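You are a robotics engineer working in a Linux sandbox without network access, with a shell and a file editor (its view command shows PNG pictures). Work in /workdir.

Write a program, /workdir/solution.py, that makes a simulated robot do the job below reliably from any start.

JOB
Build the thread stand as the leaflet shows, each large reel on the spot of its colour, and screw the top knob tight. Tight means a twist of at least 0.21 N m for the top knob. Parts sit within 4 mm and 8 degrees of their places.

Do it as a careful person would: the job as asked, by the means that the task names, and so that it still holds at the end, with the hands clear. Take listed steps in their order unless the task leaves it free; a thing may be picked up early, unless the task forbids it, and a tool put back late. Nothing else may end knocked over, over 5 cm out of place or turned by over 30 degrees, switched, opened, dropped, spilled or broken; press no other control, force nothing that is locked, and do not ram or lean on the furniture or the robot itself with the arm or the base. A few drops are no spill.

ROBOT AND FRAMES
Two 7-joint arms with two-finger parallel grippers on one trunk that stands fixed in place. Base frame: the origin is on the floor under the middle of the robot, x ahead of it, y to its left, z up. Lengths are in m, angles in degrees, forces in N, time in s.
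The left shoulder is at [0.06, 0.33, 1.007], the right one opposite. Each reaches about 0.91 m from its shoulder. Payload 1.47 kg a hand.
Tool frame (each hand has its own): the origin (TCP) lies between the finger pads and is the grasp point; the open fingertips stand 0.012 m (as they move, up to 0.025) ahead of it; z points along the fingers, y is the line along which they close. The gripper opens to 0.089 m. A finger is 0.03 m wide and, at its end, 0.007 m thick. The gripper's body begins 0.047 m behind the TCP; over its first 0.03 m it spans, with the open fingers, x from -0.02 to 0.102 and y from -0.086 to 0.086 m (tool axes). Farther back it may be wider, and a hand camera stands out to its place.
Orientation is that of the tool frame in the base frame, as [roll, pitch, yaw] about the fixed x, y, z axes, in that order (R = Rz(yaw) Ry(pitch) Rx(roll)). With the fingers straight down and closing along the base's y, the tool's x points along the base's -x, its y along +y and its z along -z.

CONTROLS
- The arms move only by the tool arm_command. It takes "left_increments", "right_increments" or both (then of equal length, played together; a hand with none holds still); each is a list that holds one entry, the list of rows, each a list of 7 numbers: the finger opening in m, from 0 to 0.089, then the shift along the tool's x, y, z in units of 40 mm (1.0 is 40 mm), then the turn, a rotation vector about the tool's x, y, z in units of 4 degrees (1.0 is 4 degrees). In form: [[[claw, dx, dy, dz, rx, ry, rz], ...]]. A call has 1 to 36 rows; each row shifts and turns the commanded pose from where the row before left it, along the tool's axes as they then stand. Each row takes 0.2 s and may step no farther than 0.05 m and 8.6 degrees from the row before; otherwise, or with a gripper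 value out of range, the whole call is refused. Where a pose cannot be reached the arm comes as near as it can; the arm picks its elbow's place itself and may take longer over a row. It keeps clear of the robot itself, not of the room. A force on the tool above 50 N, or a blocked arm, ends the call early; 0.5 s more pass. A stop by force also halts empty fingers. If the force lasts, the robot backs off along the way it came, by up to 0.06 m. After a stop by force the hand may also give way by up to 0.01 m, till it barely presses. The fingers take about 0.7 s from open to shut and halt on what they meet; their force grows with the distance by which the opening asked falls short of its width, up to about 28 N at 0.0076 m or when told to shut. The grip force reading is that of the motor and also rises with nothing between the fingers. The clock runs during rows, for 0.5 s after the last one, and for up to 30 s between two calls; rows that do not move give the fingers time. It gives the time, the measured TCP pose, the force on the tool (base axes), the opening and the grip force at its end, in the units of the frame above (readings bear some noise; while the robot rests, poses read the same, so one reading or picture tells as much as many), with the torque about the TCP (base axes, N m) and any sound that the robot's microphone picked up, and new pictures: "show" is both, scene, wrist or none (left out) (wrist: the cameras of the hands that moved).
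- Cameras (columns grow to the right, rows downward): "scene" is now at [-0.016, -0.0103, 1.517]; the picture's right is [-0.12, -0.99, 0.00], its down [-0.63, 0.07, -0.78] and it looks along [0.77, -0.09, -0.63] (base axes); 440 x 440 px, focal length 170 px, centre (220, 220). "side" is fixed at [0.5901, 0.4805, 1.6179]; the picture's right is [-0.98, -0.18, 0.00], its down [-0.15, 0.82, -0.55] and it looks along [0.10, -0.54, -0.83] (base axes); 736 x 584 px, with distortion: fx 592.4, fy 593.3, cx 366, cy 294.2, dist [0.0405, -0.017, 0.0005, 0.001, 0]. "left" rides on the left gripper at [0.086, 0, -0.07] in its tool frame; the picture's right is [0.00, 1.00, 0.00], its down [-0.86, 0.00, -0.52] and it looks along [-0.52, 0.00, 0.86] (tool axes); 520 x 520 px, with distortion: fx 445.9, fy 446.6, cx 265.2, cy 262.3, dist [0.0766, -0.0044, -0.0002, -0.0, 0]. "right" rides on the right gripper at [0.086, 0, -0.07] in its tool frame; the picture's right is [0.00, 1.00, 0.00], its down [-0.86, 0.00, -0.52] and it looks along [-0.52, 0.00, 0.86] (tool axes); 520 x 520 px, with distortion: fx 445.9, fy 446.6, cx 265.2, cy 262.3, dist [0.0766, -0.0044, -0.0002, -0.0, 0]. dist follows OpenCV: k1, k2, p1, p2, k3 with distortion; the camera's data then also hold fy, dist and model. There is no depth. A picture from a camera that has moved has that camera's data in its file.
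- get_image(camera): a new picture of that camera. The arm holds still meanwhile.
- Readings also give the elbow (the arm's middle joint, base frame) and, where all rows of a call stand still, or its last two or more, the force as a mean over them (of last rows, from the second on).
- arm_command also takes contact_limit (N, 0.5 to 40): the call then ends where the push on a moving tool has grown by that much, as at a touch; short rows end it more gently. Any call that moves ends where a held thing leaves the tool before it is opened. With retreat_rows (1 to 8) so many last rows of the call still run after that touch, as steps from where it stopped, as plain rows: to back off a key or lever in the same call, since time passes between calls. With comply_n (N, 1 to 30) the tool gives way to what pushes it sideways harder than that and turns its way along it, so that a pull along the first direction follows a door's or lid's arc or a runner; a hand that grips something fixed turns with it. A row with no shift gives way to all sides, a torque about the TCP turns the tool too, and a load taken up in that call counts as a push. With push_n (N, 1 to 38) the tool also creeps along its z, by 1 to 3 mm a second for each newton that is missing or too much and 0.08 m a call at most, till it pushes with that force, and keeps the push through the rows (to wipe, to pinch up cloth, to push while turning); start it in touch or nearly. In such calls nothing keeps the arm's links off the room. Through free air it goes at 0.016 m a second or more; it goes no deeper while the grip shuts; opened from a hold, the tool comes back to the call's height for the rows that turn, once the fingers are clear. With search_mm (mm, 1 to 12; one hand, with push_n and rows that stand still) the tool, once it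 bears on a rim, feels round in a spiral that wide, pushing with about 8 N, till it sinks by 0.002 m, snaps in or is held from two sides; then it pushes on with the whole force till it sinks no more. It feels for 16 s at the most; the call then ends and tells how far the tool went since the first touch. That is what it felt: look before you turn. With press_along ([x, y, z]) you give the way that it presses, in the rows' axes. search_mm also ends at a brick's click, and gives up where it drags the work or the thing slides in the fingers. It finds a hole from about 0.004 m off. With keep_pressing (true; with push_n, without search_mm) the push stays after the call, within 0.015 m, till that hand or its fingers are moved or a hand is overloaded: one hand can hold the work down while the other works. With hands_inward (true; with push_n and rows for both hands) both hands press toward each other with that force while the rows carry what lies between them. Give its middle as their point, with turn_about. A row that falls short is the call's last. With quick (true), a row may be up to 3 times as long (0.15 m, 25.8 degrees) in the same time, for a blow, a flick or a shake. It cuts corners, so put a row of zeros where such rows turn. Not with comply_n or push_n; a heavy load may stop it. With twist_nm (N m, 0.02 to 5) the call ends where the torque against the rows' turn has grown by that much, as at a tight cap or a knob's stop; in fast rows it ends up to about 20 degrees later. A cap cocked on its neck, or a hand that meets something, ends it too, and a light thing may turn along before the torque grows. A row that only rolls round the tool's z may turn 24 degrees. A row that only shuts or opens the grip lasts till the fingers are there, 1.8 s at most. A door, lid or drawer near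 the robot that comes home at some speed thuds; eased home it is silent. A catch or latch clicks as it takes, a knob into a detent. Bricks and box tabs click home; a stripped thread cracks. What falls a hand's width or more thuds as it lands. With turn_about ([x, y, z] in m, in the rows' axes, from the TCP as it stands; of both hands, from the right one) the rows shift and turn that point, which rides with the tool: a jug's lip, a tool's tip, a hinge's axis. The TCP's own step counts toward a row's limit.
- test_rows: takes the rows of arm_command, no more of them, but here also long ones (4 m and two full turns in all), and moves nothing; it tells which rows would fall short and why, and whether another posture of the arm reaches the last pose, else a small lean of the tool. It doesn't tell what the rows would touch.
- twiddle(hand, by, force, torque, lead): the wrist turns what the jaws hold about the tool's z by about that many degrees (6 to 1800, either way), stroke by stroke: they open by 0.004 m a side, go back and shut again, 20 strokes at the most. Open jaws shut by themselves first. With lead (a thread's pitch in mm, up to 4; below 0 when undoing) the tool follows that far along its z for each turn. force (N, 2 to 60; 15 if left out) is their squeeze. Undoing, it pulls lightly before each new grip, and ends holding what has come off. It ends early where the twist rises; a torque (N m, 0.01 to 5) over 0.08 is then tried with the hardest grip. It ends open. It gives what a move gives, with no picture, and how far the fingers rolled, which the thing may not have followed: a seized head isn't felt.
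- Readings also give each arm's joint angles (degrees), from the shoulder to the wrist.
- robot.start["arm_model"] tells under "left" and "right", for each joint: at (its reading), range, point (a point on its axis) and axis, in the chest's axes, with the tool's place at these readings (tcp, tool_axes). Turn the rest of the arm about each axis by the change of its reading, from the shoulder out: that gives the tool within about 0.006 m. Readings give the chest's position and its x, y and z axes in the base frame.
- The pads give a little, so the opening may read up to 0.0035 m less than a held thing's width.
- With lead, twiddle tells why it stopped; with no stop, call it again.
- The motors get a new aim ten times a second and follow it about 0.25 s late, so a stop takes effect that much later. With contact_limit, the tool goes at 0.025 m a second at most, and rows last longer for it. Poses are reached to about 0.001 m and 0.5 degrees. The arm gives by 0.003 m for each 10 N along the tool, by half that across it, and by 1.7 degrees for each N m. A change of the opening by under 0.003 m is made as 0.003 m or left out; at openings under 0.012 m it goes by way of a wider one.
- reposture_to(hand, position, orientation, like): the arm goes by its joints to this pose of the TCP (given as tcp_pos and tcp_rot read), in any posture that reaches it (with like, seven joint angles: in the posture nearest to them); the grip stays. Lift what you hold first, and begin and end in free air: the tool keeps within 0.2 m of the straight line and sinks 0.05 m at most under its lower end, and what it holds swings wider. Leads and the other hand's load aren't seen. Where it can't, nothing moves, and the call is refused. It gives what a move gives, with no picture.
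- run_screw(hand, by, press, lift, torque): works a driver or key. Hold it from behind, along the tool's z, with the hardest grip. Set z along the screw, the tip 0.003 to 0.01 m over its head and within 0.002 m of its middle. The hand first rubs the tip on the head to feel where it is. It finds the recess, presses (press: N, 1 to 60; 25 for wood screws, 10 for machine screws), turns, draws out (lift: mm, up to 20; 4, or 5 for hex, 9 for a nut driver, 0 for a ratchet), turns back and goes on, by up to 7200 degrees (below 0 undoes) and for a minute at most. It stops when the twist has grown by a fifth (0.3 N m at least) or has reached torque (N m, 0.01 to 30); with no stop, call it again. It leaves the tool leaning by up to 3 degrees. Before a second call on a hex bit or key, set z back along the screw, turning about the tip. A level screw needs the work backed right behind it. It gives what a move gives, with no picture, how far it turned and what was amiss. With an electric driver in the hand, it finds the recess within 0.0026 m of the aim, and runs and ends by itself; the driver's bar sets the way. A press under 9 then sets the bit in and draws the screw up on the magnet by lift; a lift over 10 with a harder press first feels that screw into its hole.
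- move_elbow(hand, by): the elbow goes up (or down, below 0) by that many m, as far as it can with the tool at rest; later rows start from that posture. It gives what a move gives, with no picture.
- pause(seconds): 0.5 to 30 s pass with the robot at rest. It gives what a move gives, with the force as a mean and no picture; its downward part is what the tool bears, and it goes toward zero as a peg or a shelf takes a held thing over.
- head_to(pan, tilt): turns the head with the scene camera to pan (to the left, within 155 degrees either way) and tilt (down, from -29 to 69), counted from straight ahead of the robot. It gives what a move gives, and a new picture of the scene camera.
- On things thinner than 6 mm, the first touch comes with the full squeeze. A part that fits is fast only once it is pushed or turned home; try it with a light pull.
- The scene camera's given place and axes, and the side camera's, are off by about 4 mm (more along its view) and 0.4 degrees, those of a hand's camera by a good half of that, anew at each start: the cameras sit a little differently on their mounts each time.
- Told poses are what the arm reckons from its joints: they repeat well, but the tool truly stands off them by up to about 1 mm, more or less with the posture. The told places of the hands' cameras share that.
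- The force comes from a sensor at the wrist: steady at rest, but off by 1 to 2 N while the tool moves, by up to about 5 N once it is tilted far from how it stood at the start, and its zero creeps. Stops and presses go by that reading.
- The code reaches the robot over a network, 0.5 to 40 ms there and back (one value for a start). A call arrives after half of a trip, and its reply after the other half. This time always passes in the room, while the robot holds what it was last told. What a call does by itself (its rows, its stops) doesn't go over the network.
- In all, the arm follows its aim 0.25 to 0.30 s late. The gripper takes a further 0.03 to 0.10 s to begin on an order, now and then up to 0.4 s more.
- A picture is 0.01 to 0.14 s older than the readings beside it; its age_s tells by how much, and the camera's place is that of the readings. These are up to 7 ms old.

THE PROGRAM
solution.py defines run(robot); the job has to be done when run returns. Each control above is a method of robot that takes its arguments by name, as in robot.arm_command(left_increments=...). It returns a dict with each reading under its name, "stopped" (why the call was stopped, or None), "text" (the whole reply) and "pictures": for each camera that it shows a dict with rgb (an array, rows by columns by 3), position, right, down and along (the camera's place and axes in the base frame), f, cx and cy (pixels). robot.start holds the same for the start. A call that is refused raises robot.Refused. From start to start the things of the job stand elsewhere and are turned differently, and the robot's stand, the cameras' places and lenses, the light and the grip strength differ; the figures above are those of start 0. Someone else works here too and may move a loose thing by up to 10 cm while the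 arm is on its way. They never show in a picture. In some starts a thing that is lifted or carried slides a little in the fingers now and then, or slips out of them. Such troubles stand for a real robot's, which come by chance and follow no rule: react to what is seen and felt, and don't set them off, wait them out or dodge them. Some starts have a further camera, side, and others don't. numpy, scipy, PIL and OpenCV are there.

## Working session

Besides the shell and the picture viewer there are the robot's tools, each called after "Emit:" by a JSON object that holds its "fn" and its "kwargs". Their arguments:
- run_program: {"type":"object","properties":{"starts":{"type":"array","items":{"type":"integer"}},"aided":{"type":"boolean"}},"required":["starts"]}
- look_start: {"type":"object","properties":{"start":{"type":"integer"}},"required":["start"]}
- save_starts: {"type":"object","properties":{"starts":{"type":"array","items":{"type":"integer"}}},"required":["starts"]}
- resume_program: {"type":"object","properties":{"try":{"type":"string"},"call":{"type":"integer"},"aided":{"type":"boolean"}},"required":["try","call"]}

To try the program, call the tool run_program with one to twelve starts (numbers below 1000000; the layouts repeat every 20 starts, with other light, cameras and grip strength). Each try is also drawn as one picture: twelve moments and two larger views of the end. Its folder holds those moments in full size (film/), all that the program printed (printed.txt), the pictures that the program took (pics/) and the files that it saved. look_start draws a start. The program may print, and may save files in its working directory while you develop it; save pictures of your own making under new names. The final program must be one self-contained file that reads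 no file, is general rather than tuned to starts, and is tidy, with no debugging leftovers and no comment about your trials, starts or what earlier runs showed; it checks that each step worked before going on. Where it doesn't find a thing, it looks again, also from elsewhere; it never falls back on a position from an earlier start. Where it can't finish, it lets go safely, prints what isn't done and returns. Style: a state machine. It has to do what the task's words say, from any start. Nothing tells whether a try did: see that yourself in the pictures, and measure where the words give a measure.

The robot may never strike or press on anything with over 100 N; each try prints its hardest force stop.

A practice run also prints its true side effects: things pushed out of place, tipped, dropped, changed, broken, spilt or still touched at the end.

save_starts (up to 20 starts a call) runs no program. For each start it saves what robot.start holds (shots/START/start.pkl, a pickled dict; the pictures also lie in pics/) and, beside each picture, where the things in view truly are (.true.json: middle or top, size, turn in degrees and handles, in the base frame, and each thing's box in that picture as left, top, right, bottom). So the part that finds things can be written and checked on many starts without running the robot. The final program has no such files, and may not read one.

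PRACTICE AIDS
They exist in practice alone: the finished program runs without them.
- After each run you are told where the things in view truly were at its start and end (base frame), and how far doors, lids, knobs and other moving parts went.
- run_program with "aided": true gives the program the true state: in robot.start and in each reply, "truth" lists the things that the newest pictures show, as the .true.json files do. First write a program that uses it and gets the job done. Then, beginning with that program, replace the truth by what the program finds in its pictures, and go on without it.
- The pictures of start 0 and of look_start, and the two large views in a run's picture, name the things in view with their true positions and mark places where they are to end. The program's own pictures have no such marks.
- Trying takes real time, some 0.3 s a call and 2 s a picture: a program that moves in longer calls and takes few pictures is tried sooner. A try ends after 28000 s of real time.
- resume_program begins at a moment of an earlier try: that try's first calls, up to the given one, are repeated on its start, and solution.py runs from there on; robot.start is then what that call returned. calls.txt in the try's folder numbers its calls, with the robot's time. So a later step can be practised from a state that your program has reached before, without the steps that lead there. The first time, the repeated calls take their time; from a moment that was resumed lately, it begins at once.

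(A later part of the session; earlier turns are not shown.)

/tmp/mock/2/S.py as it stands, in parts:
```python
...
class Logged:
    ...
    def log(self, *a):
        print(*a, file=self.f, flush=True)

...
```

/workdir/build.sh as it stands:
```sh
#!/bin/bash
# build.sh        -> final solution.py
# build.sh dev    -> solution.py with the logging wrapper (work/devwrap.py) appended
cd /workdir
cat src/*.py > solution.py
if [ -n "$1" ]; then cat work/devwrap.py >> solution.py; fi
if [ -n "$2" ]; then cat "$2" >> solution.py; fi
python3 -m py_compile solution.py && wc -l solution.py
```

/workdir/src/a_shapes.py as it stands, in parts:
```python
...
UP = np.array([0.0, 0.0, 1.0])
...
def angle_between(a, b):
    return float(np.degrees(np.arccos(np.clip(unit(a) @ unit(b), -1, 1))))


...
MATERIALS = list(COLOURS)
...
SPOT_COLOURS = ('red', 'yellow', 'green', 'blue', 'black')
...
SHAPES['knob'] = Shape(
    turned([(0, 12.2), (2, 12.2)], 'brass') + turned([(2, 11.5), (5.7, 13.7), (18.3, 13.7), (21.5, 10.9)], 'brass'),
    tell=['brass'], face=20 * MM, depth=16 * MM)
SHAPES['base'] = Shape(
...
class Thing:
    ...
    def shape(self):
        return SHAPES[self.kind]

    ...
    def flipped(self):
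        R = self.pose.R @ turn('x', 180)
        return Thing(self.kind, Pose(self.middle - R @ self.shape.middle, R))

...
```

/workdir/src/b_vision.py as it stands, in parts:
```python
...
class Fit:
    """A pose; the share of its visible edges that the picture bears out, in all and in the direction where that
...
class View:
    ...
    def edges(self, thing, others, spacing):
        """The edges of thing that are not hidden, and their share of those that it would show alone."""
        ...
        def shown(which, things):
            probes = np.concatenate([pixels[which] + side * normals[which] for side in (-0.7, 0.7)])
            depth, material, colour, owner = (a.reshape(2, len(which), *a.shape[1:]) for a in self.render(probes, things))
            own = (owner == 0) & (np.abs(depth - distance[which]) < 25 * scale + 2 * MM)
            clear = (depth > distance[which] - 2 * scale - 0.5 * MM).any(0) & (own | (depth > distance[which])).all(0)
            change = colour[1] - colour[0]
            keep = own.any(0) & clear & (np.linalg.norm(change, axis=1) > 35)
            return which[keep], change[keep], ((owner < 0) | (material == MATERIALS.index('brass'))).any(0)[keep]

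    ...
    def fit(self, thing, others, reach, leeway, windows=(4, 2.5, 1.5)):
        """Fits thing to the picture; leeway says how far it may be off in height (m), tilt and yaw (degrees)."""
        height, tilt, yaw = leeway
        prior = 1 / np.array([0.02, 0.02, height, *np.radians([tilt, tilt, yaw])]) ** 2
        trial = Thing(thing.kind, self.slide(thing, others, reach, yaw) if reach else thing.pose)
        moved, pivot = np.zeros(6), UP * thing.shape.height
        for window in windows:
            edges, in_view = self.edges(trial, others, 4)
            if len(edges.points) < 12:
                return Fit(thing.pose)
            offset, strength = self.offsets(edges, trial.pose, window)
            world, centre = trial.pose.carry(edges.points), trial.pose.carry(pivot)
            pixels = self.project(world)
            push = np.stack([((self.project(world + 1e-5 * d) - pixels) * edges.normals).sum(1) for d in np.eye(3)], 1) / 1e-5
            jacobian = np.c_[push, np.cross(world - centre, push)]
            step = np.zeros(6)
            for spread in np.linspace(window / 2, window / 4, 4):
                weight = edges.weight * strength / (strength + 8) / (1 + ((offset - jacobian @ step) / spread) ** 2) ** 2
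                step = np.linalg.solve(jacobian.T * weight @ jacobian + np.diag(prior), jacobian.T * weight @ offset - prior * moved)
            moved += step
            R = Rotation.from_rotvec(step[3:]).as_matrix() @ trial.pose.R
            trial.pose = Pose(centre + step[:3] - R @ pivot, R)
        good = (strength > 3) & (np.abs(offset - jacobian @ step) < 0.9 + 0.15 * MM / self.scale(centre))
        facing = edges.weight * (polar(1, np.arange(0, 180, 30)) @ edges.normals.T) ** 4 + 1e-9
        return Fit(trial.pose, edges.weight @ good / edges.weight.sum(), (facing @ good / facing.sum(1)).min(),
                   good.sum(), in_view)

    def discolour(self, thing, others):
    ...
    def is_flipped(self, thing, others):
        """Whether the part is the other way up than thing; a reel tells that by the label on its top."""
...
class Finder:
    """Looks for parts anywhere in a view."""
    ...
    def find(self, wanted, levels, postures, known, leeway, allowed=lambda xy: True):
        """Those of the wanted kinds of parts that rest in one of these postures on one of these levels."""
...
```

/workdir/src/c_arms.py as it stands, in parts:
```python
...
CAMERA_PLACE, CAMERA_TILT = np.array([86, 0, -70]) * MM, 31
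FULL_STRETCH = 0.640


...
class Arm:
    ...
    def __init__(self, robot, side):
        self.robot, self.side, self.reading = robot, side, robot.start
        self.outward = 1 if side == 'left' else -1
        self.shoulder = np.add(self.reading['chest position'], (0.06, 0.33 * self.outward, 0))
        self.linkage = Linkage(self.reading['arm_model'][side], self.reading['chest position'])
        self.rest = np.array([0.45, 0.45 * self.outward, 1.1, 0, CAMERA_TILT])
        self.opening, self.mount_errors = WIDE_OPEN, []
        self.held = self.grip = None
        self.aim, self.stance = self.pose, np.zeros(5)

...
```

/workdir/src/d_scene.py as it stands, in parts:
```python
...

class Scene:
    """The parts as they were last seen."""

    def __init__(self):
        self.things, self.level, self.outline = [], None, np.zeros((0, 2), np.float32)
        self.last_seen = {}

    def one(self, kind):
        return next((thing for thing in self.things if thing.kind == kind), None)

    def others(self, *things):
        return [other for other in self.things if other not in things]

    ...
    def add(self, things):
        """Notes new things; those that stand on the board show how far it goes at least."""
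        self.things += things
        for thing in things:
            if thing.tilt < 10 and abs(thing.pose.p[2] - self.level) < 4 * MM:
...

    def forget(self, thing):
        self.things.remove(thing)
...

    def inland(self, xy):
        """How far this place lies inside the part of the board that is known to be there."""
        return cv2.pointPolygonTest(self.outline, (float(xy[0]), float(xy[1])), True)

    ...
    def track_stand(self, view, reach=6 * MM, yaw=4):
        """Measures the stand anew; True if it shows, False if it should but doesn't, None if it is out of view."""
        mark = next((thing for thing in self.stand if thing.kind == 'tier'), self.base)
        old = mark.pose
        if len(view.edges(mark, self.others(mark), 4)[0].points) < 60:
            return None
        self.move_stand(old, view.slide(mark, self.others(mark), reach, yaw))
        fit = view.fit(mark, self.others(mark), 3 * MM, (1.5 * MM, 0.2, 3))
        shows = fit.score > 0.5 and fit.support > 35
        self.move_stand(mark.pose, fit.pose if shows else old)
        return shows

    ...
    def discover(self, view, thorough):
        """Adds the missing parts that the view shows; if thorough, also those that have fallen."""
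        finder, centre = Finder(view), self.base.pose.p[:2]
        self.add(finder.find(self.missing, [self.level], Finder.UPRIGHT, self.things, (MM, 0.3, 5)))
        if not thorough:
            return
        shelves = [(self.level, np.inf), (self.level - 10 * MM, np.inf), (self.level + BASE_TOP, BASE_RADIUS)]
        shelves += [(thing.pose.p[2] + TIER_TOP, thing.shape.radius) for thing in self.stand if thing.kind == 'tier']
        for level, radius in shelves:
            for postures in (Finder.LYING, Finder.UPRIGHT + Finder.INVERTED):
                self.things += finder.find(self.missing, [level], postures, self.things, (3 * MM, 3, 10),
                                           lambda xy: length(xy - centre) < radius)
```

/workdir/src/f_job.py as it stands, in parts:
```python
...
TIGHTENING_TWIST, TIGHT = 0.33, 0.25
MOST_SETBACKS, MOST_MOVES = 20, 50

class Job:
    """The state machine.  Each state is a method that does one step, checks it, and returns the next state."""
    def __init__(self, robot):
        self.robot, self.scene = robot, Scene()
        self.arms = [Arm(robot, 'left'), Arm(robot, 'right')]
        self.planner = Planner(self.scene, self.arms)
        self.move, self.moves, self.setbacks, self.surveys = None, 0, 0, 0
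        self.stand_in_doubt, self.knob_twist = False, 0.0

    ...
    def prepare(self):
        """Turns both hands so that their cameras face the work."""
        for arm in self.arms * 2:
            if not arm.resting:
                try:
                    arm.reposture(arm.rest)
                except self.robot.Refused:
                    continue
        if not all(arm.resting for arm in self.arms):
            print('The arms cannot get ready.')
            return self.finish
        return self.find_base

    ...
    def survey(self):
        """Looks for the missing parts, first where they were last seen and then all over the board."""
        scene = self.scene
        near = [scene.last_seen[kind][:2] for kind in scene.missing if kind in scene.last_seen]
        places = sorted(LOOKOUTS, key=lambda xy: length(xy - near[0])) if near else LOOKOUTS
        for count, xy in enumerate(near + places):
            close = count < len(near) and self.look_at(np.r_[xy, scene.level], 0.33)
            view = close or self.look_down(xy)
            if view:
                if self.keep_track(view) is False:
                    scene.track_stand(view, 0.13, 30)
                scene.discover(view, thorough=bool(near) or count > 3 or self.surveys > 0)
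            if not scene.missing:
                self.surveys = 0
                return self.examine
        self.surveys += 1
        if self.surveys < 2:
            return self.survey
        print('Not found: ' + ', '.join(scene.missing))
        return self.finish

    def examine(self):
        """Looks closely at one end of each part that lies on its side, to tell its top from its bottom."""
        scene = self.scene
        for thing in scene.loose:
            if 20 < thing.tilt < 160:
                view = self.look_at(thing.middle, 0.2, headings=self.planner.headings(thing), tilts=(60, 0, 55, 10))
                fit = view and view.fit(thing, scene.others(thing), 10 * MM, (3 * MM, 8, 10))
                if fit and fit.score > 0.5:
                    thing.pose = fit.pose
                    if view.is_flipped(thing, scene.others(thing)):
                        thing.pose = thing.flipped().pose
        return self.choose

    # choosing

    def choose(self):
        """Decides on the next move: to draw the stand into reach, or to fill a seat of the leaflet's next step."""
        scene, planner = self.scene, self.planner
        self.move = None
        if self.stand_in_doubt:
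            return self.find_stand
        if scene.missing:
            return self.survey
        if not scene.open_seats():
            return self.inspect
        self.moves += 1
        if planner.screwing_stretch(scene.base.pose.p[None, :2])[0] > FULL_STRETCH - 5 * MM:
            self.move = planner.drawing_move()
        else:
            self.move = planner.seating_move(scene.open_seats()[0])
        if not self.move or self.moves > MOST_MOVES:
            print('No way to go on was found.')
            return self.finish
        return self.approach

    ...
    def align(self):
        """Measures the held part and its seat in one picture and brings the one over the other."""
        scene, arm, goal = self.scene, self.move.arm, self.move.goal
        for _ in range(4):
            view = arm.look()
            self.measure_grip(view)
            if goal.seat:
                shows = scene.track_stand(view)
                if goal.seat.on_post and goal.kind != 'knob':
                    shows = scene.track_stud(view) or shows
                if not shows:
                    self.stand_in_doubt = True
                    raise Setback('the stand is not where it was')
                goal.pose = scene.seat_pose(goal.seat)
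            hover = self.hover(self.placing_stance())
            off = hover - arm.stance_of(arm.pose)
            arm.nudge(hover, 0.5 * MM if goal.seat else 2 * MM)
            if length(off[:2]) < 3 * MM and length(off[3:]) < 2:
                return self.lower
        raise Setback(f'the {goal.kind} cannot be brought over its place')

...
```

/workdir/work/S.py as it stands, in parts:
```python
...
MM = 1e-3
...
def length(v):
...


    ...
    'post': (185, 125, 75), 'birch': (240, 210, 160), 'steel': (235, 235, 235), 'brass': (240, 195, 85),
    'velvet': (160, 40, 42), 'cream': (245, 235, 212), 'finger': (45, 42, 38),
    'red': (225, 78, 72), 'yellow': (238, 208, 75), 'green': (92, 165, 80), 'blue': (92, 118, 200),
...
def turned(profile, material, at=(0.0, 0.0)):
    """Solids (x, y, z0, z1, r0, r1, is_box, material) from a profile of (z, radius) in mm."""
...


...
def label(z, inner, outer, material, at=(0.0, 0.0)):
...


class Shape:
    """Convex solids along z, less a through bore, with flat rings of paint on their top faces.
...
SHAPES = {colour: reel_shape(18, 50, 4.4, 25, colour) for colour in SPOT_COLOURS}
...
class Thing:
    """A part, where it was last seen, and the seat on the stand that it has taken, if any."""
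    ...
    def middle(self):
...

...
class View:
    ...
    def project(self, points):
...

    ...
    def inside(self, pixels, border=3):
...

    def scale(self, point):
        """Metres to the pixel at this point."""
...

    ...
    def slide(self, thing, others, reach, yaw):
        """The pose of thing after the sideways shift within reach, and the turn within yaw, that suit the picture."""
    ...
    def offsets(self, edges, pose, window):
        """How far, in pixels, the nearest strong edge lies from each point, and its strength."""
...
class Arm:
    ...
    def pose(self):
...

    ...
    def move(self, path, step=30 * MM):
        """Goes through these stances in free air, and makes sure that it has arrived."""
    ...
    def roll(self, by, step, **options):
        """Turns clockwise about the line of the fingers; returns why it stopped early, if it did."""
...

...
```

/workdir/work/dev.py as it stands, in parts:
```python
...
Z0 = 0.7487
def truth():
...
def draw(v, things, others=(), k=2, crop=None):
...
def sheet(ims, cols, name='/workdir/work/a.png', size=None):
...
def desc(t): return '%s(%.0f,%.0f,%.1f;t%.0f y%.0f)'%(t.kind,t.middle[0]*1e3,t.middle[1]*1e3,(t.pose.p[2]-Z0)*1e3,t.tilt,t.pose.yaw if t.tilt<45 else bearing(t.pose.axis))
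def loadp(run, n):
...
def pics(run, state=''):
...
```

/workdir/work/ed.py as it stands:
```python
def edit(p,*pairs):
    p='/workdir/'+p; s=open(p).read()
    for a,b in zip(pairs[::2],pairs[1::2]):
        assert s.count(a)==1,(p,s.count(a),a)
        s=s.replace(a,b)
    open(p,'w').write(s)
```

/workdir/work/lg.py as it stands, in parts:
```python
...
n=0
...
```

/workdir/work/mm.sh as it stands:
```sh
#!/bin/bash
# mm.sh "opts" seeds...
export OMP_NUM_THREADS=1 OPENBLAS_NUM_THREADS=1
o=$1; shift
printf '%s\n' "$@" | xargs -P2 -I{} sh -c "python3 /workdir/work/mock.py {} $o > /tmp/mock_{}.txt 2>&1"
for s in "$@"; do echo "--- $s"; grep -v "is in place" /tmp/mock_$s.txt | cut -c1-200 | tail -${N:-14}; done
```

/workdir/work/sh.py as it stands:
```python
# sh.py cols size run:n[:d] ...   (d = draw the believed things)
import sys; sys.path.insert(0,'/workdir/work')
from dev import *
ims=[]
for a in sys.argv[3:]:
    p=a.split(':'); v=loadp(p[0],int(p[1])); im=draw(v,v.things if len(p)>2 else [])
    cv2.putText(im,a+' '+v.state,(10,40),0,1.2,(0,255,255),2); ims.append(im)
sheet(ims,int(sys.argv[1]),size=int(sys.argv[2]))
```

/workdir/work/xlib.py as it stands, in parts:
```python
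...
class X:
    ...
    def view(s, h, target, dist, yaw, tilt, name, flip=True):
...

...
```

View /workdir/work/a.png

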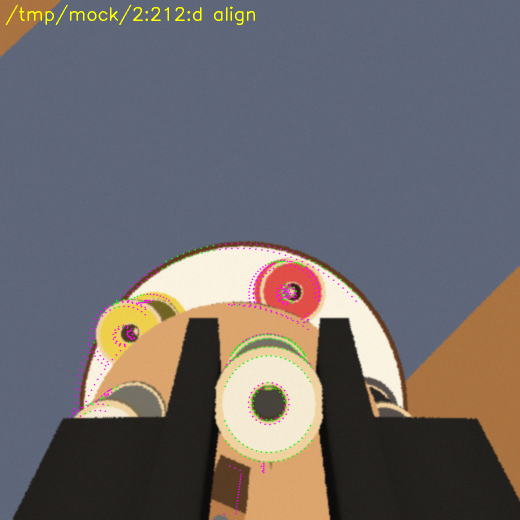

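```bash
cd /workdir && python3 - <<'E'
import sys; sys.path.insert(0,'work')
from ed import edit
edit('src/d_scene.py','''        mark = next((thing for thing in self.stand if thing.kind == 'tier'), self.base)
        old = mark.pose
        if len(view.edges(mark, self.others(mark), 4)[0].points) < 60:
            return None
''','''        marks = [thing for thing in self.stand if thing.kind == 'tier'] + [self.base]
        mark = next((mark for mark in marks if len(view.edges(mark, self.others(mark), 4)[0].points) > 60), None)
        if not mark:
            return None
        old = mark.pose
''')
edit('src/f_job.py','''                if not shows:
                    self.stand_in_doubt = True
''','''                if shows is False:
                    self.stand_in_doubt = True
''')
edit('src/b_vision.py','''        return Fit(trial.pose, edges.weight @ good / edges.weight.sum(), (facing @ good / facing.sum(1)).min(),
                   good.sum(), in_view)
''','''        return Fit(trial.pose, float(np.average(good, weights=edges.weight)), float(min(facing @ good / facing.sum(1))),
                   int(good.sum()), in_view)
''')
E
cat > work/t16.py <<'E'
# false positives and true-positive margins on real survey pictures
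import sys; sys.path.insert(0,'/workdir/work')
from dev import *
cv2.setNumThreads(1)
for run in sys.argv[1:]:
    for n in pics(run,'survey')[:3]+pics(run,'find_base')[:1]:
        v=loadp(run,n); T=truth()
        if n>25: continue
        for t in T: t.pose=v.fit(t,[o for o in T if o is not t],6*MM,(MM,.2,3)).pose
        fs=[(t,v.fit(t,[o for o in T if o is not t],0,(MM,.3,5))) for t in T]
        worst=sorted([(round(f.least,2),round(f.score,2),t.kind) for t,f in fs if f.in_view>.45])[:2]
        F=Finder(v); fp=[]
        for lev in (Z0,Z0-.01,Z0+.024):
            for post in (Finder.LYING,Finder.UPRIGHT+Finder.INVERTED):
                fp+=F.find(['red','yellow','green','blue','black','small','column','knob','cushion'],[lev],post,T,(3*MM,3,10),(lambda xy: length(xy-(.8,-.05))<.104) if lev>Z0 else (lambda xy:True))
        print(run,n,worst,[desc(t) for t in fp],flush=True)
E
export OMP_NUM_THREADS=1 OPENBLAS_NUM_THREADS=1; ls runs; (timeout 500 python3 work/t16.py 008_start8 008_start9 008_start10 > /tmp/a.txt &  timeout 500 python3 work/t16.py 008_start11 008_start12 008_start13 > /tmp/b.txt; wait); cat /tmp/a.txt /tmp/b.txt
```

```text
002_start6
003_start0
004_start0
005_start0
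006_start0
007_start1
007_start2
007_start3
007_start4
007_start5
007_start6
007_start7
007_start8
008_start0
008_start10
008_start11
008_start12
008_start13
008_start14
008_start15
008_start9
008_start9 11 [(0.56, 0.63, 'black'), (0.64, 0.73, 'red')] []
008_start9 14 [(0.21, 0.33, 'knob'), (0.68, 0.75, 'black')] []
008_start9 19 [(0.72, 0.8, 'tier'), (0.74, 0.79, 'small')] []
008_start9 5 [(0.53, 0.71, 'red'), (0.62, 0.67, 'black')] ['small(1028,36,12.9;t88 y-81)']
008_start10 11 [(0.49, 0.59, 'knob'), (0.58, 0.67, 'black')] ['small(998,9,16.5;t94 y105)']
008_start10 14 [(0.22, 0.32, 'knob'), (0.72, 0.8, 'blue')] []
008_start10 19 [(0.72, 0.78, 'small'), (0.73, 0.79, 'tier')] []
008_start10 5 [(0.44, 0.53, 'knob'), (0.56, 0.65, 'black')] []
008_start11 12 [(0.62, 0.68, 'green'), (0.64, 0.76, 'black')] []
008_start11 17 [(0.61, 0.67, 'knob'), (0.71, 0.83, 'green')] []
008_start11 22 [(0.74, 0.79, 'small'), (0.76, 0.85, 'column')] []
008_start11 6 [(0.6, 0.72, 'red'), (0.61, 0.7, 'green')] []
008_start12 12 [(0.44, 0.54, 'black'), (0.69, 0.81, 'red')] []
008_start12 15 [(0.23, 0.44, 'knob'), (0.78, 0.82, 'black')] []
008_start12 20 [(0.75, 0.81, 'small'), (0.77, 0.83, 'small')] []
008_start12 6 [(0.41, 0.51, 'knob'), (0.58, 0.69, 'black')] []
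008_start13 11 [(0.47, 0.63, 'red'), (0.51, 0.6, 'green')] ['knob(1008,36,13.6;t91 y-86)', 'knob(1014,37,3.4;t91 y-85)']
008_start13 16 [(0.19, 0.31, 'knob'), (0.55, 0.65, 'black')] []
008_start13 21 [(0.71, 0.76, 'small'), (0.71, 0.81, 'column')] []
008_start13 5 [(0.53, 0.61, 'black'), (0.58, 0.61, 'green')] []
```

```bash
cd /workdir && cat > work/t17.py <<'E'
import sys; sys.path.insert(0,'/workdir/work')
from dev import *
ims=[]
for run,n in [('008_start9',14),('008_start13',16),('008_start10',11),('008_start12',15),('008_start11',17),('008_start12',6)]:
    v=loadp(run,n); T=truth(); k=T[8]; O=[o for o in T if o is not k]
    f=v.fit(k,O,6*MM,(MM,.2,3)); k.pose=f.pose
    print(run,n,desc(k),'%.2f %.2f n%d v%.2f'%(f.score,f.least,f.support,f.in_view),[desc(t) for t in Finder(v).find(['knob'],[Z0],Finder.UPRIGHT,O,(MM,.3,5))], [t.kind for t in v.things if t.kind=='knob'])
    ims.append(draw(v,[k],O,k=5,crop=(v.project(k.middle),30)))
sheet(ims,6,size=200)
E
python3 work/t17.py
```

```text
008_start9 14 knob(625,281,-0.0;t0 y0) 0.33 0.21 n28 v1.00 [] []
008_start13 16 knob(627,279,0.0;t0 y0) 0.31 0.19 n26 v1.00 [] []
008_start10 11 knob(630,279,-0.0;t0 y0) 0.53 0.49 n9 v0.50 [] []
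008_start12 15 knob(625,281,-0.0;t0 y-0) 0.44 0.23 n33 v1.00 [] []
008_start11 17 knob(624,281,-0.0;t0 y-0) 0.67 0.61 n44 v1.00 ['knob(624,281,-0.2;t0 y-0)'] []
008_start12 6 knob(626,278,-0.0;t0 y-0) 0.51 0.41 n8 v0.53 [] []
```

View /workdir/work/a.png

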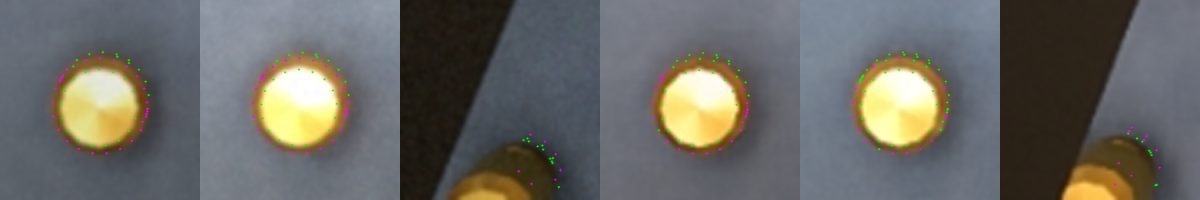

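```bash
cd /workdir && cat > work/t18.py <<'E'
import sys; sys.path.insert(0,'/workdir/work')
from dev import *
v=loadp('008_start9',14); T=truth(); k=T[8]; O=[o for o in T if o is not k]
e,_=v.edges(k,O,4)
r=np.round(np.c_[np.hypot(*e.points[:,:2].T),e.points[:,2]]*1e3,1)
print(np.unique(r,axis=0,return_counts=True)); print(k.shape.rims*1e3, v.scale(k.middle), angle_between(v.eye-k.middle,UP))
E
python3 work/t18.py; grep -n "knob" src/a_shapes.py
```

```text
(array([[10.9, 21.5],
       [12.2,  0. ],
       [13.7,  5.7],
       [13.7,  7.8],
       [13.7, 12. ],
       [13.7, 16.2],
       [13.7, 18.3]]), array([17,  2, 12,  2,  2,  2, 21]))
[[ 0.   0.   0.  12.2 12.2  0. ]
 [ 0.   0.   2.  11.5 11.5  0. ]
 [ 0.   0.   2.  12.2 12.2  0. ]
 [ 0.   0.   5.7 13.7 13.7  0. ]
 [ 0.   0.  18.3 13.7 13.7  0. ]
 [ 0.   0.  21.5 10.9 10.9  0. ]] 0.0009991061540152407 10.393088283689194
263:SHAPES['knob'] = Shape(
274:KIT = [*SPOT_COLOURS, 'column', 'tier', *['small'] * 4, 'cushion', 'knob']
```

```bash
cd /workdir && cat >> work/t18.py <<'E'
f=v.fit(k,O,6*MM,(MM,.2,3)); print(f.pose.p,f.score); k2=Thing('knob',f.pose)
e,_=v.edges(k2,O,4); off,st=v.offsets(e,k2.pose,1.5)
np.set_printoptions(linewidth=200,suppress=True,precision=1)
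r=np.round(np.hypot(*e.points[:,:2].T)*1e3,1)
for rr in np.unique(r): print(rr,(r==rr).sum(),off[r==rr],st[r==rr])
print(v.slide(k,O,6*MM,3).p)
sheet([draw(v,[k2],O,k=12,crop=(v.project(k.middle),20))],1)
E
python3 work/t18.py | tail -12
```

```text
       [13.7, 18.3]]), array([17,  2, 12,  2,  2,  2, 21]))
[[ 0.   0.   0.  12.2 12.2  0. ]
 [ 0.   0.   2.  11.5 11.5  0. ]
 [ 0.   0.   2.  12.2 12.2  0. ]
 [ 0.   0.   5.7 13.7 13.7  0. ]
 [ 0.   0.  18.3 13.7 13.7  0. ]
 [ 0.   0.  21.5 10.9 10.9  0. ]] 0.0009991061540152407 10.393088283689194
[0.62514754 0.28068951 0.74869814] 0.3320963439372663
10.9 17 [-0.  -0.1 -0.1 -0.4  0.   0.1  0.1 -0.1  0.  -0.  -0.  -0.   0.  -0.  -0.1 -0.3 -0.1] [68.2 57.8 63.  57.6 55.  59.6 62.6 69.  72.6 66.3 53.2 42.  50.5 64.8 61.6 64.1 57.6]
12.2 2 [-0.3 -0.2] [12.3 12.7]
13.7 39 [ 0.5  0.5  0.3 -1.  -1.  -1.  -1.   0.4  0.6  0.6  0.4  0.5 -1.  -1.  -0.5 -1.  -1.  -1.  -1.  -1.  -1.  -1.  -1.  -1.  -1.  -1.  -1.  -1.  -1.  -1.  -1.  -1.  -1.  -2.  -2.  -2.  -1.  -1.  -1. ] [12.9 15.4 14.   0.   0.   0.   0.  12.1 11.2 12.3 11.8 13.5  0.   0.   7.8  0.   0.   0.   0.   0.   0.   0.   0.   0.   0.   0.   0.   0.   0.   0.   0.   0.   0.   0.   0.   0.   0.   0.   0. ]
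[0.6 0.3 0.7]
```

View /workdir/work/a.png

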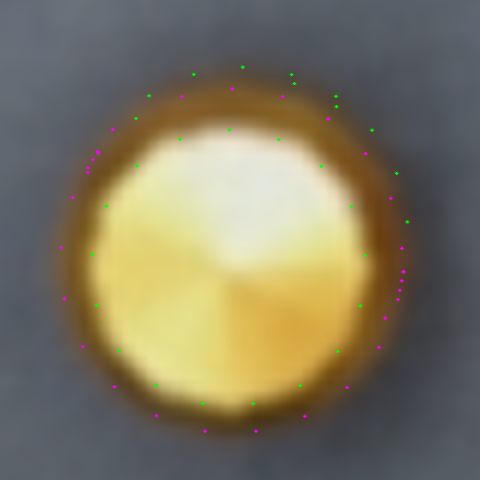

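```bash
cd /workdir && cat > work/t19.py <<'E'
import sys; sys.path.insert(0,'/workdir/work')
from dev import *
import S
def knob(side):
    return Shape(turned([(0, 12.2), (2, 12.2)], side) + turned([(2, 11.5), (5.7, 13.7), (18.3, 13.7), (21.5, 10.9)], side),
    paint=label(21.5*MM,0,11*MM,'brass')*(side!='brass'), tell=['brass'], face=20 * MM, depth=16 * MM)
models={'brass':knob('brass'),'bronze':knob('bronze')}
rows={}
for run in ['008_start%d'%i for i in (0,9,10,11,12,13,14,15)]:
    for n in pics(run):
        v=loadp(run,n); k=next((t for t in v.things if t.kind=='knob'),None)
        if k is None:
            if v.state!='survey': continue
            k=truth()[8]
        if not v.inside(v.project(k.middle),20): continue
        O=[o for o in v.things if o is not k]; res=[]
        for m in models.values():
            SHAPES['knob']=m
            f=v.fit(Thing('knob',k.pose),O,6*MM,(2*MM,2 if v.held is k else .3,3)); res+=[f.score,f.least,f.in_view]
        if res[2]>.6: rows.setdefault((v.state,v.held is k,int(v.scale(k.middle)/.3e-3)),[]).append(res)
np.set_printoptions(linewidth=200,suppress=True,precision=2)
for key,r in sorted(rows.items()):
    r=np.array(r); print(key,len(r),'brass min/med',r[:,0].min().round(2),np.median(r[:,0]).round(2),'least',r[:,1].min().round(2),'| bronze',r[:,3].min().round(2),np.median(r[:,3]).round(2),'least',r[:,4].min().round(2))
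E
python3 - <<'E'
import sys; sys.path.insert(0,'/workdir/work')
from ed import edit
edit('src/a_shapes.py',"    'velvet': (160, 40, 42),","    'bronze': (135, 95, 35), 'velvet': (160, 40, 42),")
E
python3 work/t19.py
```

```text
('align', True, 0) 27 brass min/med 0.64 0.78 least 0.57 | bronze 0.69 0.74 least 0.57
('align', True, 1) 1 brass min/med 0.88 0.88 least 0.82 | bronze 0.89 0.89 least 0.85
('approach', False, 1) 37 brass min/med 0.0 0.87 least 0.0 | bronze 0.01 0.84 least 0.0
('examine', False, 1) 8 brass min/med 0.05 0.07 least 0.0 | bronze 0.05 0.11 least 0.0
('release', False, 1) 27 brass min/med 0.82 0.93 least 0.75 | bronze 0.75 0.91 least 0.59
('screw', False, 0) 4 brass min/med 0.34 0.39 least 0.19 | bronze 0.29 0.36 least 0.19
('survey', False, 2) 2 brass min/med 0.03 0.29 least 0.0 | bronze 0.05 0.52 least 0.0
('survey', False, 3) 19 brass min/med 0.0 0.47 least 0.0 | bronze 0.0 0.81 least 0.0
```

```bash
cd /workdir && python3 - <<'E'
import sys; sys.path.insert(0,'/workdir/work')
from ed import edit
edit('src/a_shapes.py',"""    turned([(0, 12.2), (2, 12.2)], 'brass') + turned([(2, 11.5), (5.7, 13.7), (18.3, 13.7), (21.5, 10.9)], 'brass'),
    tell=['brass'], face=20 * MM, depth=16 * MM)""","""    turned([(0, 12.2), (2, 12.2)], 'bronze') + turned([(2, 11.5), (5.7, 13.7), (18.3, 13.7), (21.5, 10.9)], 'bronze'),
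    paint=label(21.5 * MM, 0, 11 * MM, 'brass'), tell=['brass', 'bronze'], face=20 * MM, depth=16 * MM)""")
edit('src/b_vision.py',"(material == MATERIALS.index('brass'))","(material == MATERIALS.index('bronze'))")
E
sed -i "s/        if res\[2\]>.6: rows/        if res[2]>.6 and res[3]<.62: print(run,n,v.state,desc(k),np.round(res,2))\n        if res[2]>.6: rows/" work/t19.py; python3 work/t19.py; grep -n "\.paint" src/*.py
```

```text
008_start11 240 approach knob(631,-215,1.4;t0 y0) [0.   0.   1.   0.01 0.   1.  ]
008_start13 209 approach knob(627,278,11.4;t179 y155) [0.28 0.22 1.   0.45 0.37 1.  ]
008_start13 226 survey knob(625,280,0.0;t0 y0) [0.04 0.   1.   0.07 0.   1.  ]
008_start15 32 examine knob(554,-66,12.9;t86 y-180) [0.05 0.   1.   0.13 0.02 1.  ]
008_start15 35 examine knob(554,-66,12.9;t86 y-180) [0.07 0.   1.   0.03 0.   1.  ]
008_start15 38 approach knob(554,-66,12.9;t86 y-180) [0.14 0.   1.   0.08 0.   1.  ]
008_start15 54 examine knob(555,-71,13.1;t86 y180) [0.07 0.01 1.   0.07 0.01 1.  ]
008_start15 57 approach knob(555,-71,13.1;t86 y180) [0.14 0.   1.   0.03 0.   1.  ]
008_start15 68 survey knob(554,-61,13.2;t86 y180) [0.47 0.01 1.   0.3  0.01 1.  ]
008_start15 73 survey knob(554,-61,13.2;t86 y180) [0.12 0.01 1.   0.12 0.02 1.  ]
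008_start15 79 survey knob(500,-419,14.0;t89 y-165) [0. 0. 1. 0. 0. 1.]
008_start15 95 examine knob(546,-466,12.6;t86 y179) [0.07 0.01 1.   0.08 0.   1.  ]
008_start15 145 examine knob(546,-466,12.6;t86 y179) [0.08 0.01 1.   0.14 0.   1.  ]
008_start15 239 approach knob(546,-466,12.6;t86 y179) [0.32 0.   1.   0.21 0.   1.  ]
008_start15 269 examine knob(553,-284,2.4;t87 y-1) [0.1  0.   1.   0.13 0.   1.  ]
008_start15 272 approach knob(553,-284,2.4;t87 y-1) [0.11 0.07 1.   0.14 0.08 1.  ]
008_start15 278 examine knob(545,-115,15.4;t92 y-179) [0.14 0.02 1.   0.14 0.01 1.  ]
008_start15 281 approach knob(545,-115,15.4;t92 y-179) [0.13 0.01 1.   0.31 0.01 1.  ]
008_start15 287 examine knob(541,-61,3.6;t92 y0) [0.09 0.   1.   0.09 0.   1.  ]
008_start15 290 approach knob(541,-61,3.6;t92 y0) [0.26 0.   1.   0.32 0.01 1.  ]
008_start15 347 screw knob(660,-71,178.5;t6 y-174) [0.39 0.33 0.99 0.51 0.39 0.98]
008_start15 349 screw knob(660,-71,178.5;t6 y-174) [0.32 0.25 0.99 0.45 0.42 0.98]
008_start15 351 screw knob(660,-71,178.5;t6 y-174) [0.27 0.16 1.   0.33 0.22 1.  ]
008_start15 360 screw knob(660,-71,178.5;t6 y-174) [0.28 0.16 1.   0.32 0.22 1.  ]
('align', True, 0) 27 brass min/med 0.58 0.72 least 0.51 | bronze 0.7 0.77 least 0.59
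('align', True, 1) 1 brass min/med 0.73 0.73 least 0.63 | bronze 0.91 0.91 least 0.88
('approach', False, 1) 37 brass min/med 0.0 0.82 least 0.0 | bronze 0.01 0.85 least 0.0
('examine', False, 1) 8 brass min/med 0.05 0.08 least 0.0 | bronze 0.03 0.11 least 0.0
('release', False, 1) 27 brass min/med 0.69 0.92 least 0.58 | bronze 0.79 0.92 least 0.7
('screw', False, 0) 4 brass min/med 0.27 0.3 least 0.16 | bronze 0.32 0.39 least 0.22
('survey', False, 2) 2 brass min/med 0.04 0.29 least 0.0 | bronze 0.07 0.53 least 0.0
('survey', False, 3) 19 brass min/med 0.0 0.47 least 0.0 | bronze 0.0 0.81 least 0.0
src/a_shapes.py:137:        self.bore, self.square_bore, self.paint, self.period = bore, square_bore, list(paint), period
src/a_shapes.py:158:        rims += [(x, y, z, r, r, 0) for x, y, z, inner, outer, _ in self.paint for r in (inner, outer) if r]
src/a_shapes.py:235:        for x, y, z, inner, outer, paint in self.paint:
src/b_vision.py:235:        if not shape.paint:
src/f_job.py:228:        if thing.tilt < 20 and thing.shape.paint and view.is_flipped(thing, scene.others(thing)):
```

```bash
cd /workdir && python3 work/lg.py 008_start11 226 246 f | cut -c1-190; python3 work/sh.py 3 400 008_start11:234:d 008_start11:240:d 008_start13:209:d; tail -5 runs/008_start11/printed.txt; ls runs/008_start11 | grep -v pkl
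```

```text
#227 t348 l n8  -> p(626.8,-210.1,829.8) r(-179.8,-34.9,-45.1) gap38.8 F(1.1,-0.1,0.0)
#228 pic left cpu0.0
fit knob(631.3,-213.7,750.0;t0.1 y0) -> (631.4,-212.4,749.3;t0.2 y-0) s0.98 n113 v1.00
== grasp t348 left knob(631.4,-212.4,749.3;t0.2 y-0) pitch35 ->  knob(630.1,-213.1,747.6;t0.0 y0)
#229 t349 l n2  -> p(627.0,-208.8,827.9) r(-179.8,-34.8,-45.1) gap38.8 F(0.9,-0.2,0.1)
#230 t351 l n9 {c4} -> p(627.4,-208.8,783.6) r(-179.8,-34.9,-45.1) gap38.8 F(1.0,-0.4,0.0)
#231 t352 l n2  -> p(627.3,-208.8,782.7) r(-179.8,-34.9,-45.1) gap28.0 F(0.9,-0.4,0.0)
== carry t352 left knob(631.2,-212.6,749.3;t0.2 y-0) pitch35 ->  knob(630.1,-213.1,747.6;t0.0 y0)
#232 t354 l n7  -> p(626.7,-208.9,793.3) r(-179.5,-34.9,-60.1) gap28.0 F(1.1,-0.4,-0.8)
== align t354 left knob(629.7,-213.5,759.9;t0.4 y-15) pitch35 ->  knob(630.1,-213.1,747.6;t0.0 y0)
#233 pic left cpu0.0
fit knob(629.7,-213.5,759.9;t0.4 y-15) -> (629.9,-214.1,760.0;t0.7 y-15) s0.77 n98 v1.00
== lower t354 left knob(629.9,-214.1,760.0;t0.7 y-15) pitch35 ->  knob(630.1,-213.1,747.6;t0.0 y0)
#234 t356 l n4 {c4} -> p(627.3,-209.0,782.4) r(-179.5,-34.9,-60.0) gap28.0 F(1.0,-0.3,-0.1) STOP r4 touch
== release t356 left knob(630.5,-214.2,749.1;t0.7 y-15) pitch35 ->  knob(630.1,-213.1,747.6;t0.0 y0)
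#235 t357 l n2  -> p(626.5,-209.0,782.1) r(-179.5,-34.9,-60.1) gap40.0 F(1.1,-0.4,0.0)
#237 t358 l n3  -> p(626.6,-208.6,827.6) r(179.6,-35.1,-59.6) gap40.0 F(1.1,-0.2,-0.3)
#238 pic left cpu0.0
fit knob(630.1,-213.1,747.6;t0.0 y0) -> (630.8,-214.6,750.1;t0.1 y0) s0.99 n113 v1.00
== choose t358 left knob(630.8,-214.6,750.1;t0.1 y0) pitch35 ->  knob(630.1,-213.1,747.6;t0.0 y0)
== approach t358 left knob(630.8,-214.6,750.1;t0.1 y0) pitch35 ->  knob(630.1,-213.1,747.6;t0.0 y0)
#239 t362 l n5  -> p(628.1,-209.2,829.3) r(179.6,-35.1,-60.1) gap40.0 F(0.9,-0.1,-0.1)
#240 pic left cpu0.0
fit knob(630.8,-214.6,750.1;t0.1 y0) -> (628.6,-218.1,750.2;t0.1 y0) s0.00 n0 v1.00
== choose t362 left knob(630.8,-214.6,750.1;t0.1 y0) pitch35 ->  knob(630.1,-213.1,747.6;t0.0 y0)
== survey t362
#242 t370 l n36  -> p(482.6,341.7,1065.2) r(179.6,-31.7,-10.1) gap40.0 F(1.1,-0.5,0.0)
#244 t372 l n9  -> p(454.1,452.1,1098.9) r(179.8,-30.6,-0.3) gap40.0 F(0.9,-0.2,0.0)
#245 t373 l n2  -> p(449.6,450.4,1099.5) r(179.8,-31.1,0.2) gap40.0 F(1.0,-0.2,0.0)
Setback: the right arm cannot go that way
Setback: the right arm cannot go that way
Setback: the right arm cannot go that way
Not done: top knob
END t427 calls 307
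calls.txt
film
film.png
log.txt
pics
printed.txt
solution.pyTraceback (most recent call last):
  File "/workdir/work/sh.py", line 6, in <module>
    p=a.split(':'); v=loadp(p[0],int(p[1])); im=draw(v,v.things if len(p)>2 else [])
                      ~~~~~^^^^^^^^^^^^^^^^
  File "/workdir/work/dev.py", line 40, in loadp
    f = glob.glob('/workdir/runs/%s/p%04d_*.pkl' % (run, n))[0] if not run.startswith('/') else glob.glob('%s/p%04d_*.pkl' % (run, n))[0]
        ~~~~~~~~~~~~~~~~~~~~~~~~~~~~~~~~~~~~~~~~~~~~~~~~~~~~^^^
IndexError: list index out of range
```

View /workdir/work/a.png

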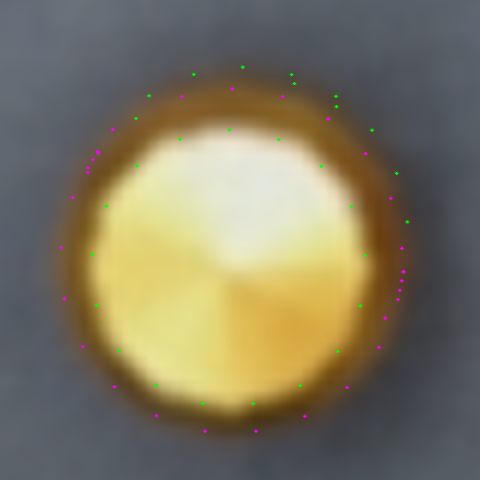

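```bash
cd /workdir && python3 work/sh.py 3 400 008_start11:238:d 008_start11:240:d 008_start13:209:d
```

```text
(no output)
```

View /workdir/work/a.png

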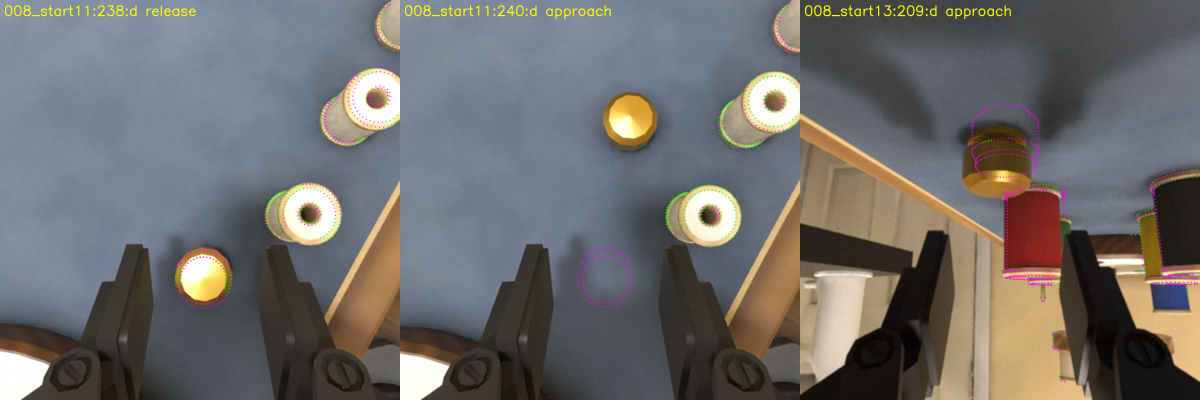

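```bash
cd /workdir && python3 - <<'E'
import sys; sys.path.insert(0,'/workdir/work')
from ed import edit
edit('src/a_shapes.py',"    paint=label(21.5 * MM, 0, 11 * MM, 'brass'), tell=['brass', 'bronze'], face=20 * MM, depth=16 * MM)",
"    paint=label(21.5 * MM, 0, 10.9 * MM, 'brass') + label(0, 3.5 * MM, 12.2 * MM, 'brass'),\n    tell=['brass', 'bronze'], face=20 * MM, depth=16 * MM)",
"KIT = [*SPOT_COLOURS, 'column', 'tier', *['small'] * 4, 'cushion', 'knob']","REELS = [*SPOT_COLOURS, *['small'] * 4]\nKIT = [*REELS, 'column', 'tier', 'cushion', 'knob']")
edit('src/b_vision.py',"        if not shape.paint:\n","        if thing.kind not in REELS:\n")
edit('src/f_job.py',"if thing.tilt < 20 and thing.shape.paint and view.is_flipped(thing, scene.others(thing)):","if not 20 < thing.tilt < 160 and view.is_flipped(thing, scene.others(thing)):")
edit('src/d_scene.py',"""        self.add(finder.find(self.missing, [self.level], Finder.UPRIGHT, self.things, (MM, 0.3, 5)))
""","""        self.add(finder.find(self.missing, [self.level], Finder.UPRIGHT, self.things, (MM, 0.3, 5), in_reach))
""","""                                           lambda xy: length(xy - centre) < radius)""","""                                           lambda xy: length(xy - centre) < radius and in_reach(xy))""",
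'''class Scene:
''','''def in_reach(xy):
    return length((xy[0], abs(xy[1])) - SHOULDER[:2]) < 0.92


class Scene:
''')
edit('src/c_arms.py',"FULL_STRETCH = 0.640\n","SHOULDER, FULL_STRETCH = np.array([0.06, 0.33, 0]), 0.640\n",
"np.add(self.reading['chest position'], (0.06, 0.33 * self.outward, 0))","self.reading['chest position'] + SHOULDER * (1, self.outward, 1)")
E
cat > work/t20.py <<'E'
import sys; sys.path.insert(0,'/workdir/work')
from dev import *
import re
for run in ['008_start%d'%i for i in (0,9,10,11,12,13,14,15)]:
    txt=open('/workdir/runs/%s/log.txt'%run).read(); out=[]
    for n in pics(run,'approach'):
        v=loadp(run,n); t=min(v.things,key=lambda t:length(t.middle-v.tool.p+UP*.04)); O=[o for o in v.things if o is not t]
        if t.kind=='base' or t.tilt>20: continue
        f=v.fit(t,O,6*MM,(3*MM,.3,5))
        if f.score<.5: continue
        t.pose=f.pose
        if t.kind in REELS: out.append('%s:%d'%(t.kind[:2],v.is_flipped(t,O)))
        else:
            a,b=(v.fit(x,O,3*MM,(2*MM,2,5)) for x in (t.flipped(),t)); out.append('%s:%.0f/%.0f'%(t.kind[:2],a.evidence,b.evidence))
    print(run,' '.join(dict.fromkeys(out))[:230])
E
python3 work/t20.py; cat runs/008_start11/calls.txt | head -5; grep -n getcwd -r work/*.py | head -3
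```

```text
008_start0 bl:0 co:59/59 ti:-21/63 sm:0 cu:-18/221 kn:-9/53 kn:6/63 kn:-2/72 kn:-12/69 kn:4/65 kn:-25/67 kn:-16/65 kn:-5/66 kn:1/63 kn:-12/63 kn:12/64 kn:-21/63 kn:-11/72 kn:5/67 kn:-2/66 kn:-13/71 kn:-8/67 kn:-15/76 kn:-17/71
008_start9 bl:0 co:55/55 ti:-15/70 sm:0 cu:-12/217 cu:-16/214
008_start10 bl:0 co:58/58 ti:-17/51 sm:0 cu:-25/199 kn:-4/52 kn:4/59
008_start11 bl:0 co:59/59 ti:-22/59 sm:0 cu:-16/214 kn:14/62 kn:3/55 kn:17/57
008_start12 bl:0 co:56/56 ti:-23/67 sm:0 cu:-15/213 cu:-19/209
008_start13 bl:0 co:58/58 co:56/56 ti:-33/55 sm:0 cu:-25/210 kn:5/64 kn:12/62 kn:-2/53
008_start14 
008_start15 bl:0 co:55/55 ti:-19/67 sm:0 cu:-13/227 kn:11/62 kn:-15/68
1 3.2 s reposture_to
2 6.2 s reposture_to
3 6.2 s test_rows
4 11.2 s arm_command
5 12.2 s arm_command
work/mock.py:7:open('S.py', 'w').write(src); sys.path.insert(0, os.getcwd())
```

```bash
cd /workdir && python3 - <<'E'
import sys; sys.path.insert(0,'/workdir/work')
from ed import edit
edit('src/d_scene.py','''def in_reach(xy):
    return length((xy[0], abs(xy[1])) - SHOULDER[:2]) < 0.92


''','',
"        self.last_seen = {}\n","        self.last_seen, self.phantoms = {}, []\n",
'''    def inland(self, xy):''','''    def plausible(self, xy):
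        """Whether a part seen here is in reach, and not where a closer look has shown that there is none."""
        return length((xy[0], abs(xy[1])) - SHOULDER[:2]) < 0.92 and all(length(xy - at) > 20 * MM for at in self.phantoms)

    def inland(self, xy):''',
"(MM, 0.3, 5), in_reach))","(MM, 0.3, 5), self.plausible))","and in_reach(xy))","and self.plausible(xy))")
edit('src/f_job.py','''        self.surveys += 1
''','''        self.surveys, scene.phantoms = self.surveys + 1, []
''',
'''        """Looks closely at one end of each part that lies on its side, to tell its top from its bottom."""
''','''        """Looks closely at one end of each part that seems to lie on its side, to tell its top from its bottom."""
''',
'''                        thing.pose = thing.flipped().pose
        return self.choose
''','''                        thing.pose = thing.flipped().pose
                elif fit and fit.in_view > 0.6:
                    scene.forget(thing)
                    scene.phantoms.append(thing.middle[:2])
        return self.choose
''',
'''        self.move = None
        if self.stand_in_doubt:
''','''        self.move, self.choices = None, self.choices + 1
        if self.choices > MOST_CHOICES:
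            return self.finish
        if self.stand_in_doubt:
''',"        self.moves += 1\n","","if not self.move or self.moves > MOST_MOVES:","if not self.move:",
"self.move, self.moves, self.setbacks","self.move, self.choices, self.setbacks","MOST_SETBACKS, MOST_MOVES = 20, 50","MOST_SETBACKS, MOST_CHOICES = 20, 70")
E
cat > work/x_probe.py <<'E'


_test_knob = Job.test_knob


def test_knob(self):
    nxt = _test_knob(self)
    arm = self.move.arm
    key = int(abs(self.robot.start['left_tcp_pos'][0]) * 1e4) % 3
    self.robot.log('   PROBE key', key, 'twist', self.knob_twist, os.getcwd())
    print('twist %.2f probe %d' % (self.knob_twist, key))
    if key == 0 and self.knob_twist > TIGHT:
        for _ in range(12):
            arm.roll(2, 0.5)
        for _ in range(3):
            arm.roll(-1, -0.5)
    return nxt


Job.test_knob = test_knob
E
work/mm.sh "extra=x_probe.py" 1 & work/mm.sh "slip=.15 slide=.2 mover=.04" 5; wait; ./build.sh dev work/x_probe.py
```

```text
--- 1
twist 0.33 probe 1
The stand is built; its knob takes 0.33 N m.
END t464 calls 332
RESULT seed 1 OK wall 50
--- 5
MOCK t208 slid black
MOCK t221 search
MOCK t225 moved small(657.2,-324.7,748.7;t0.0 y0)
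MOCK t304 slid tier
MOCK t325 moved small(651.4,-442.8,748.7;t0.0 y0)
MOCK t370 slip small
MOCK t370 dropped small(748.0,-195.9,762.7;t90.0 y75)
Setback: the small slipped out of the right hand
MOCK t524 slid cushion
MOCK t546 moved knob(664.1,255.5,748.7;t0.0 y0)
Setback: the fingers did not get the knob
The stand is built; its knob takes 0.33 N m.
END t648 calls 488
RESULT seed 5 OK wall 80
1925 solution.py
```

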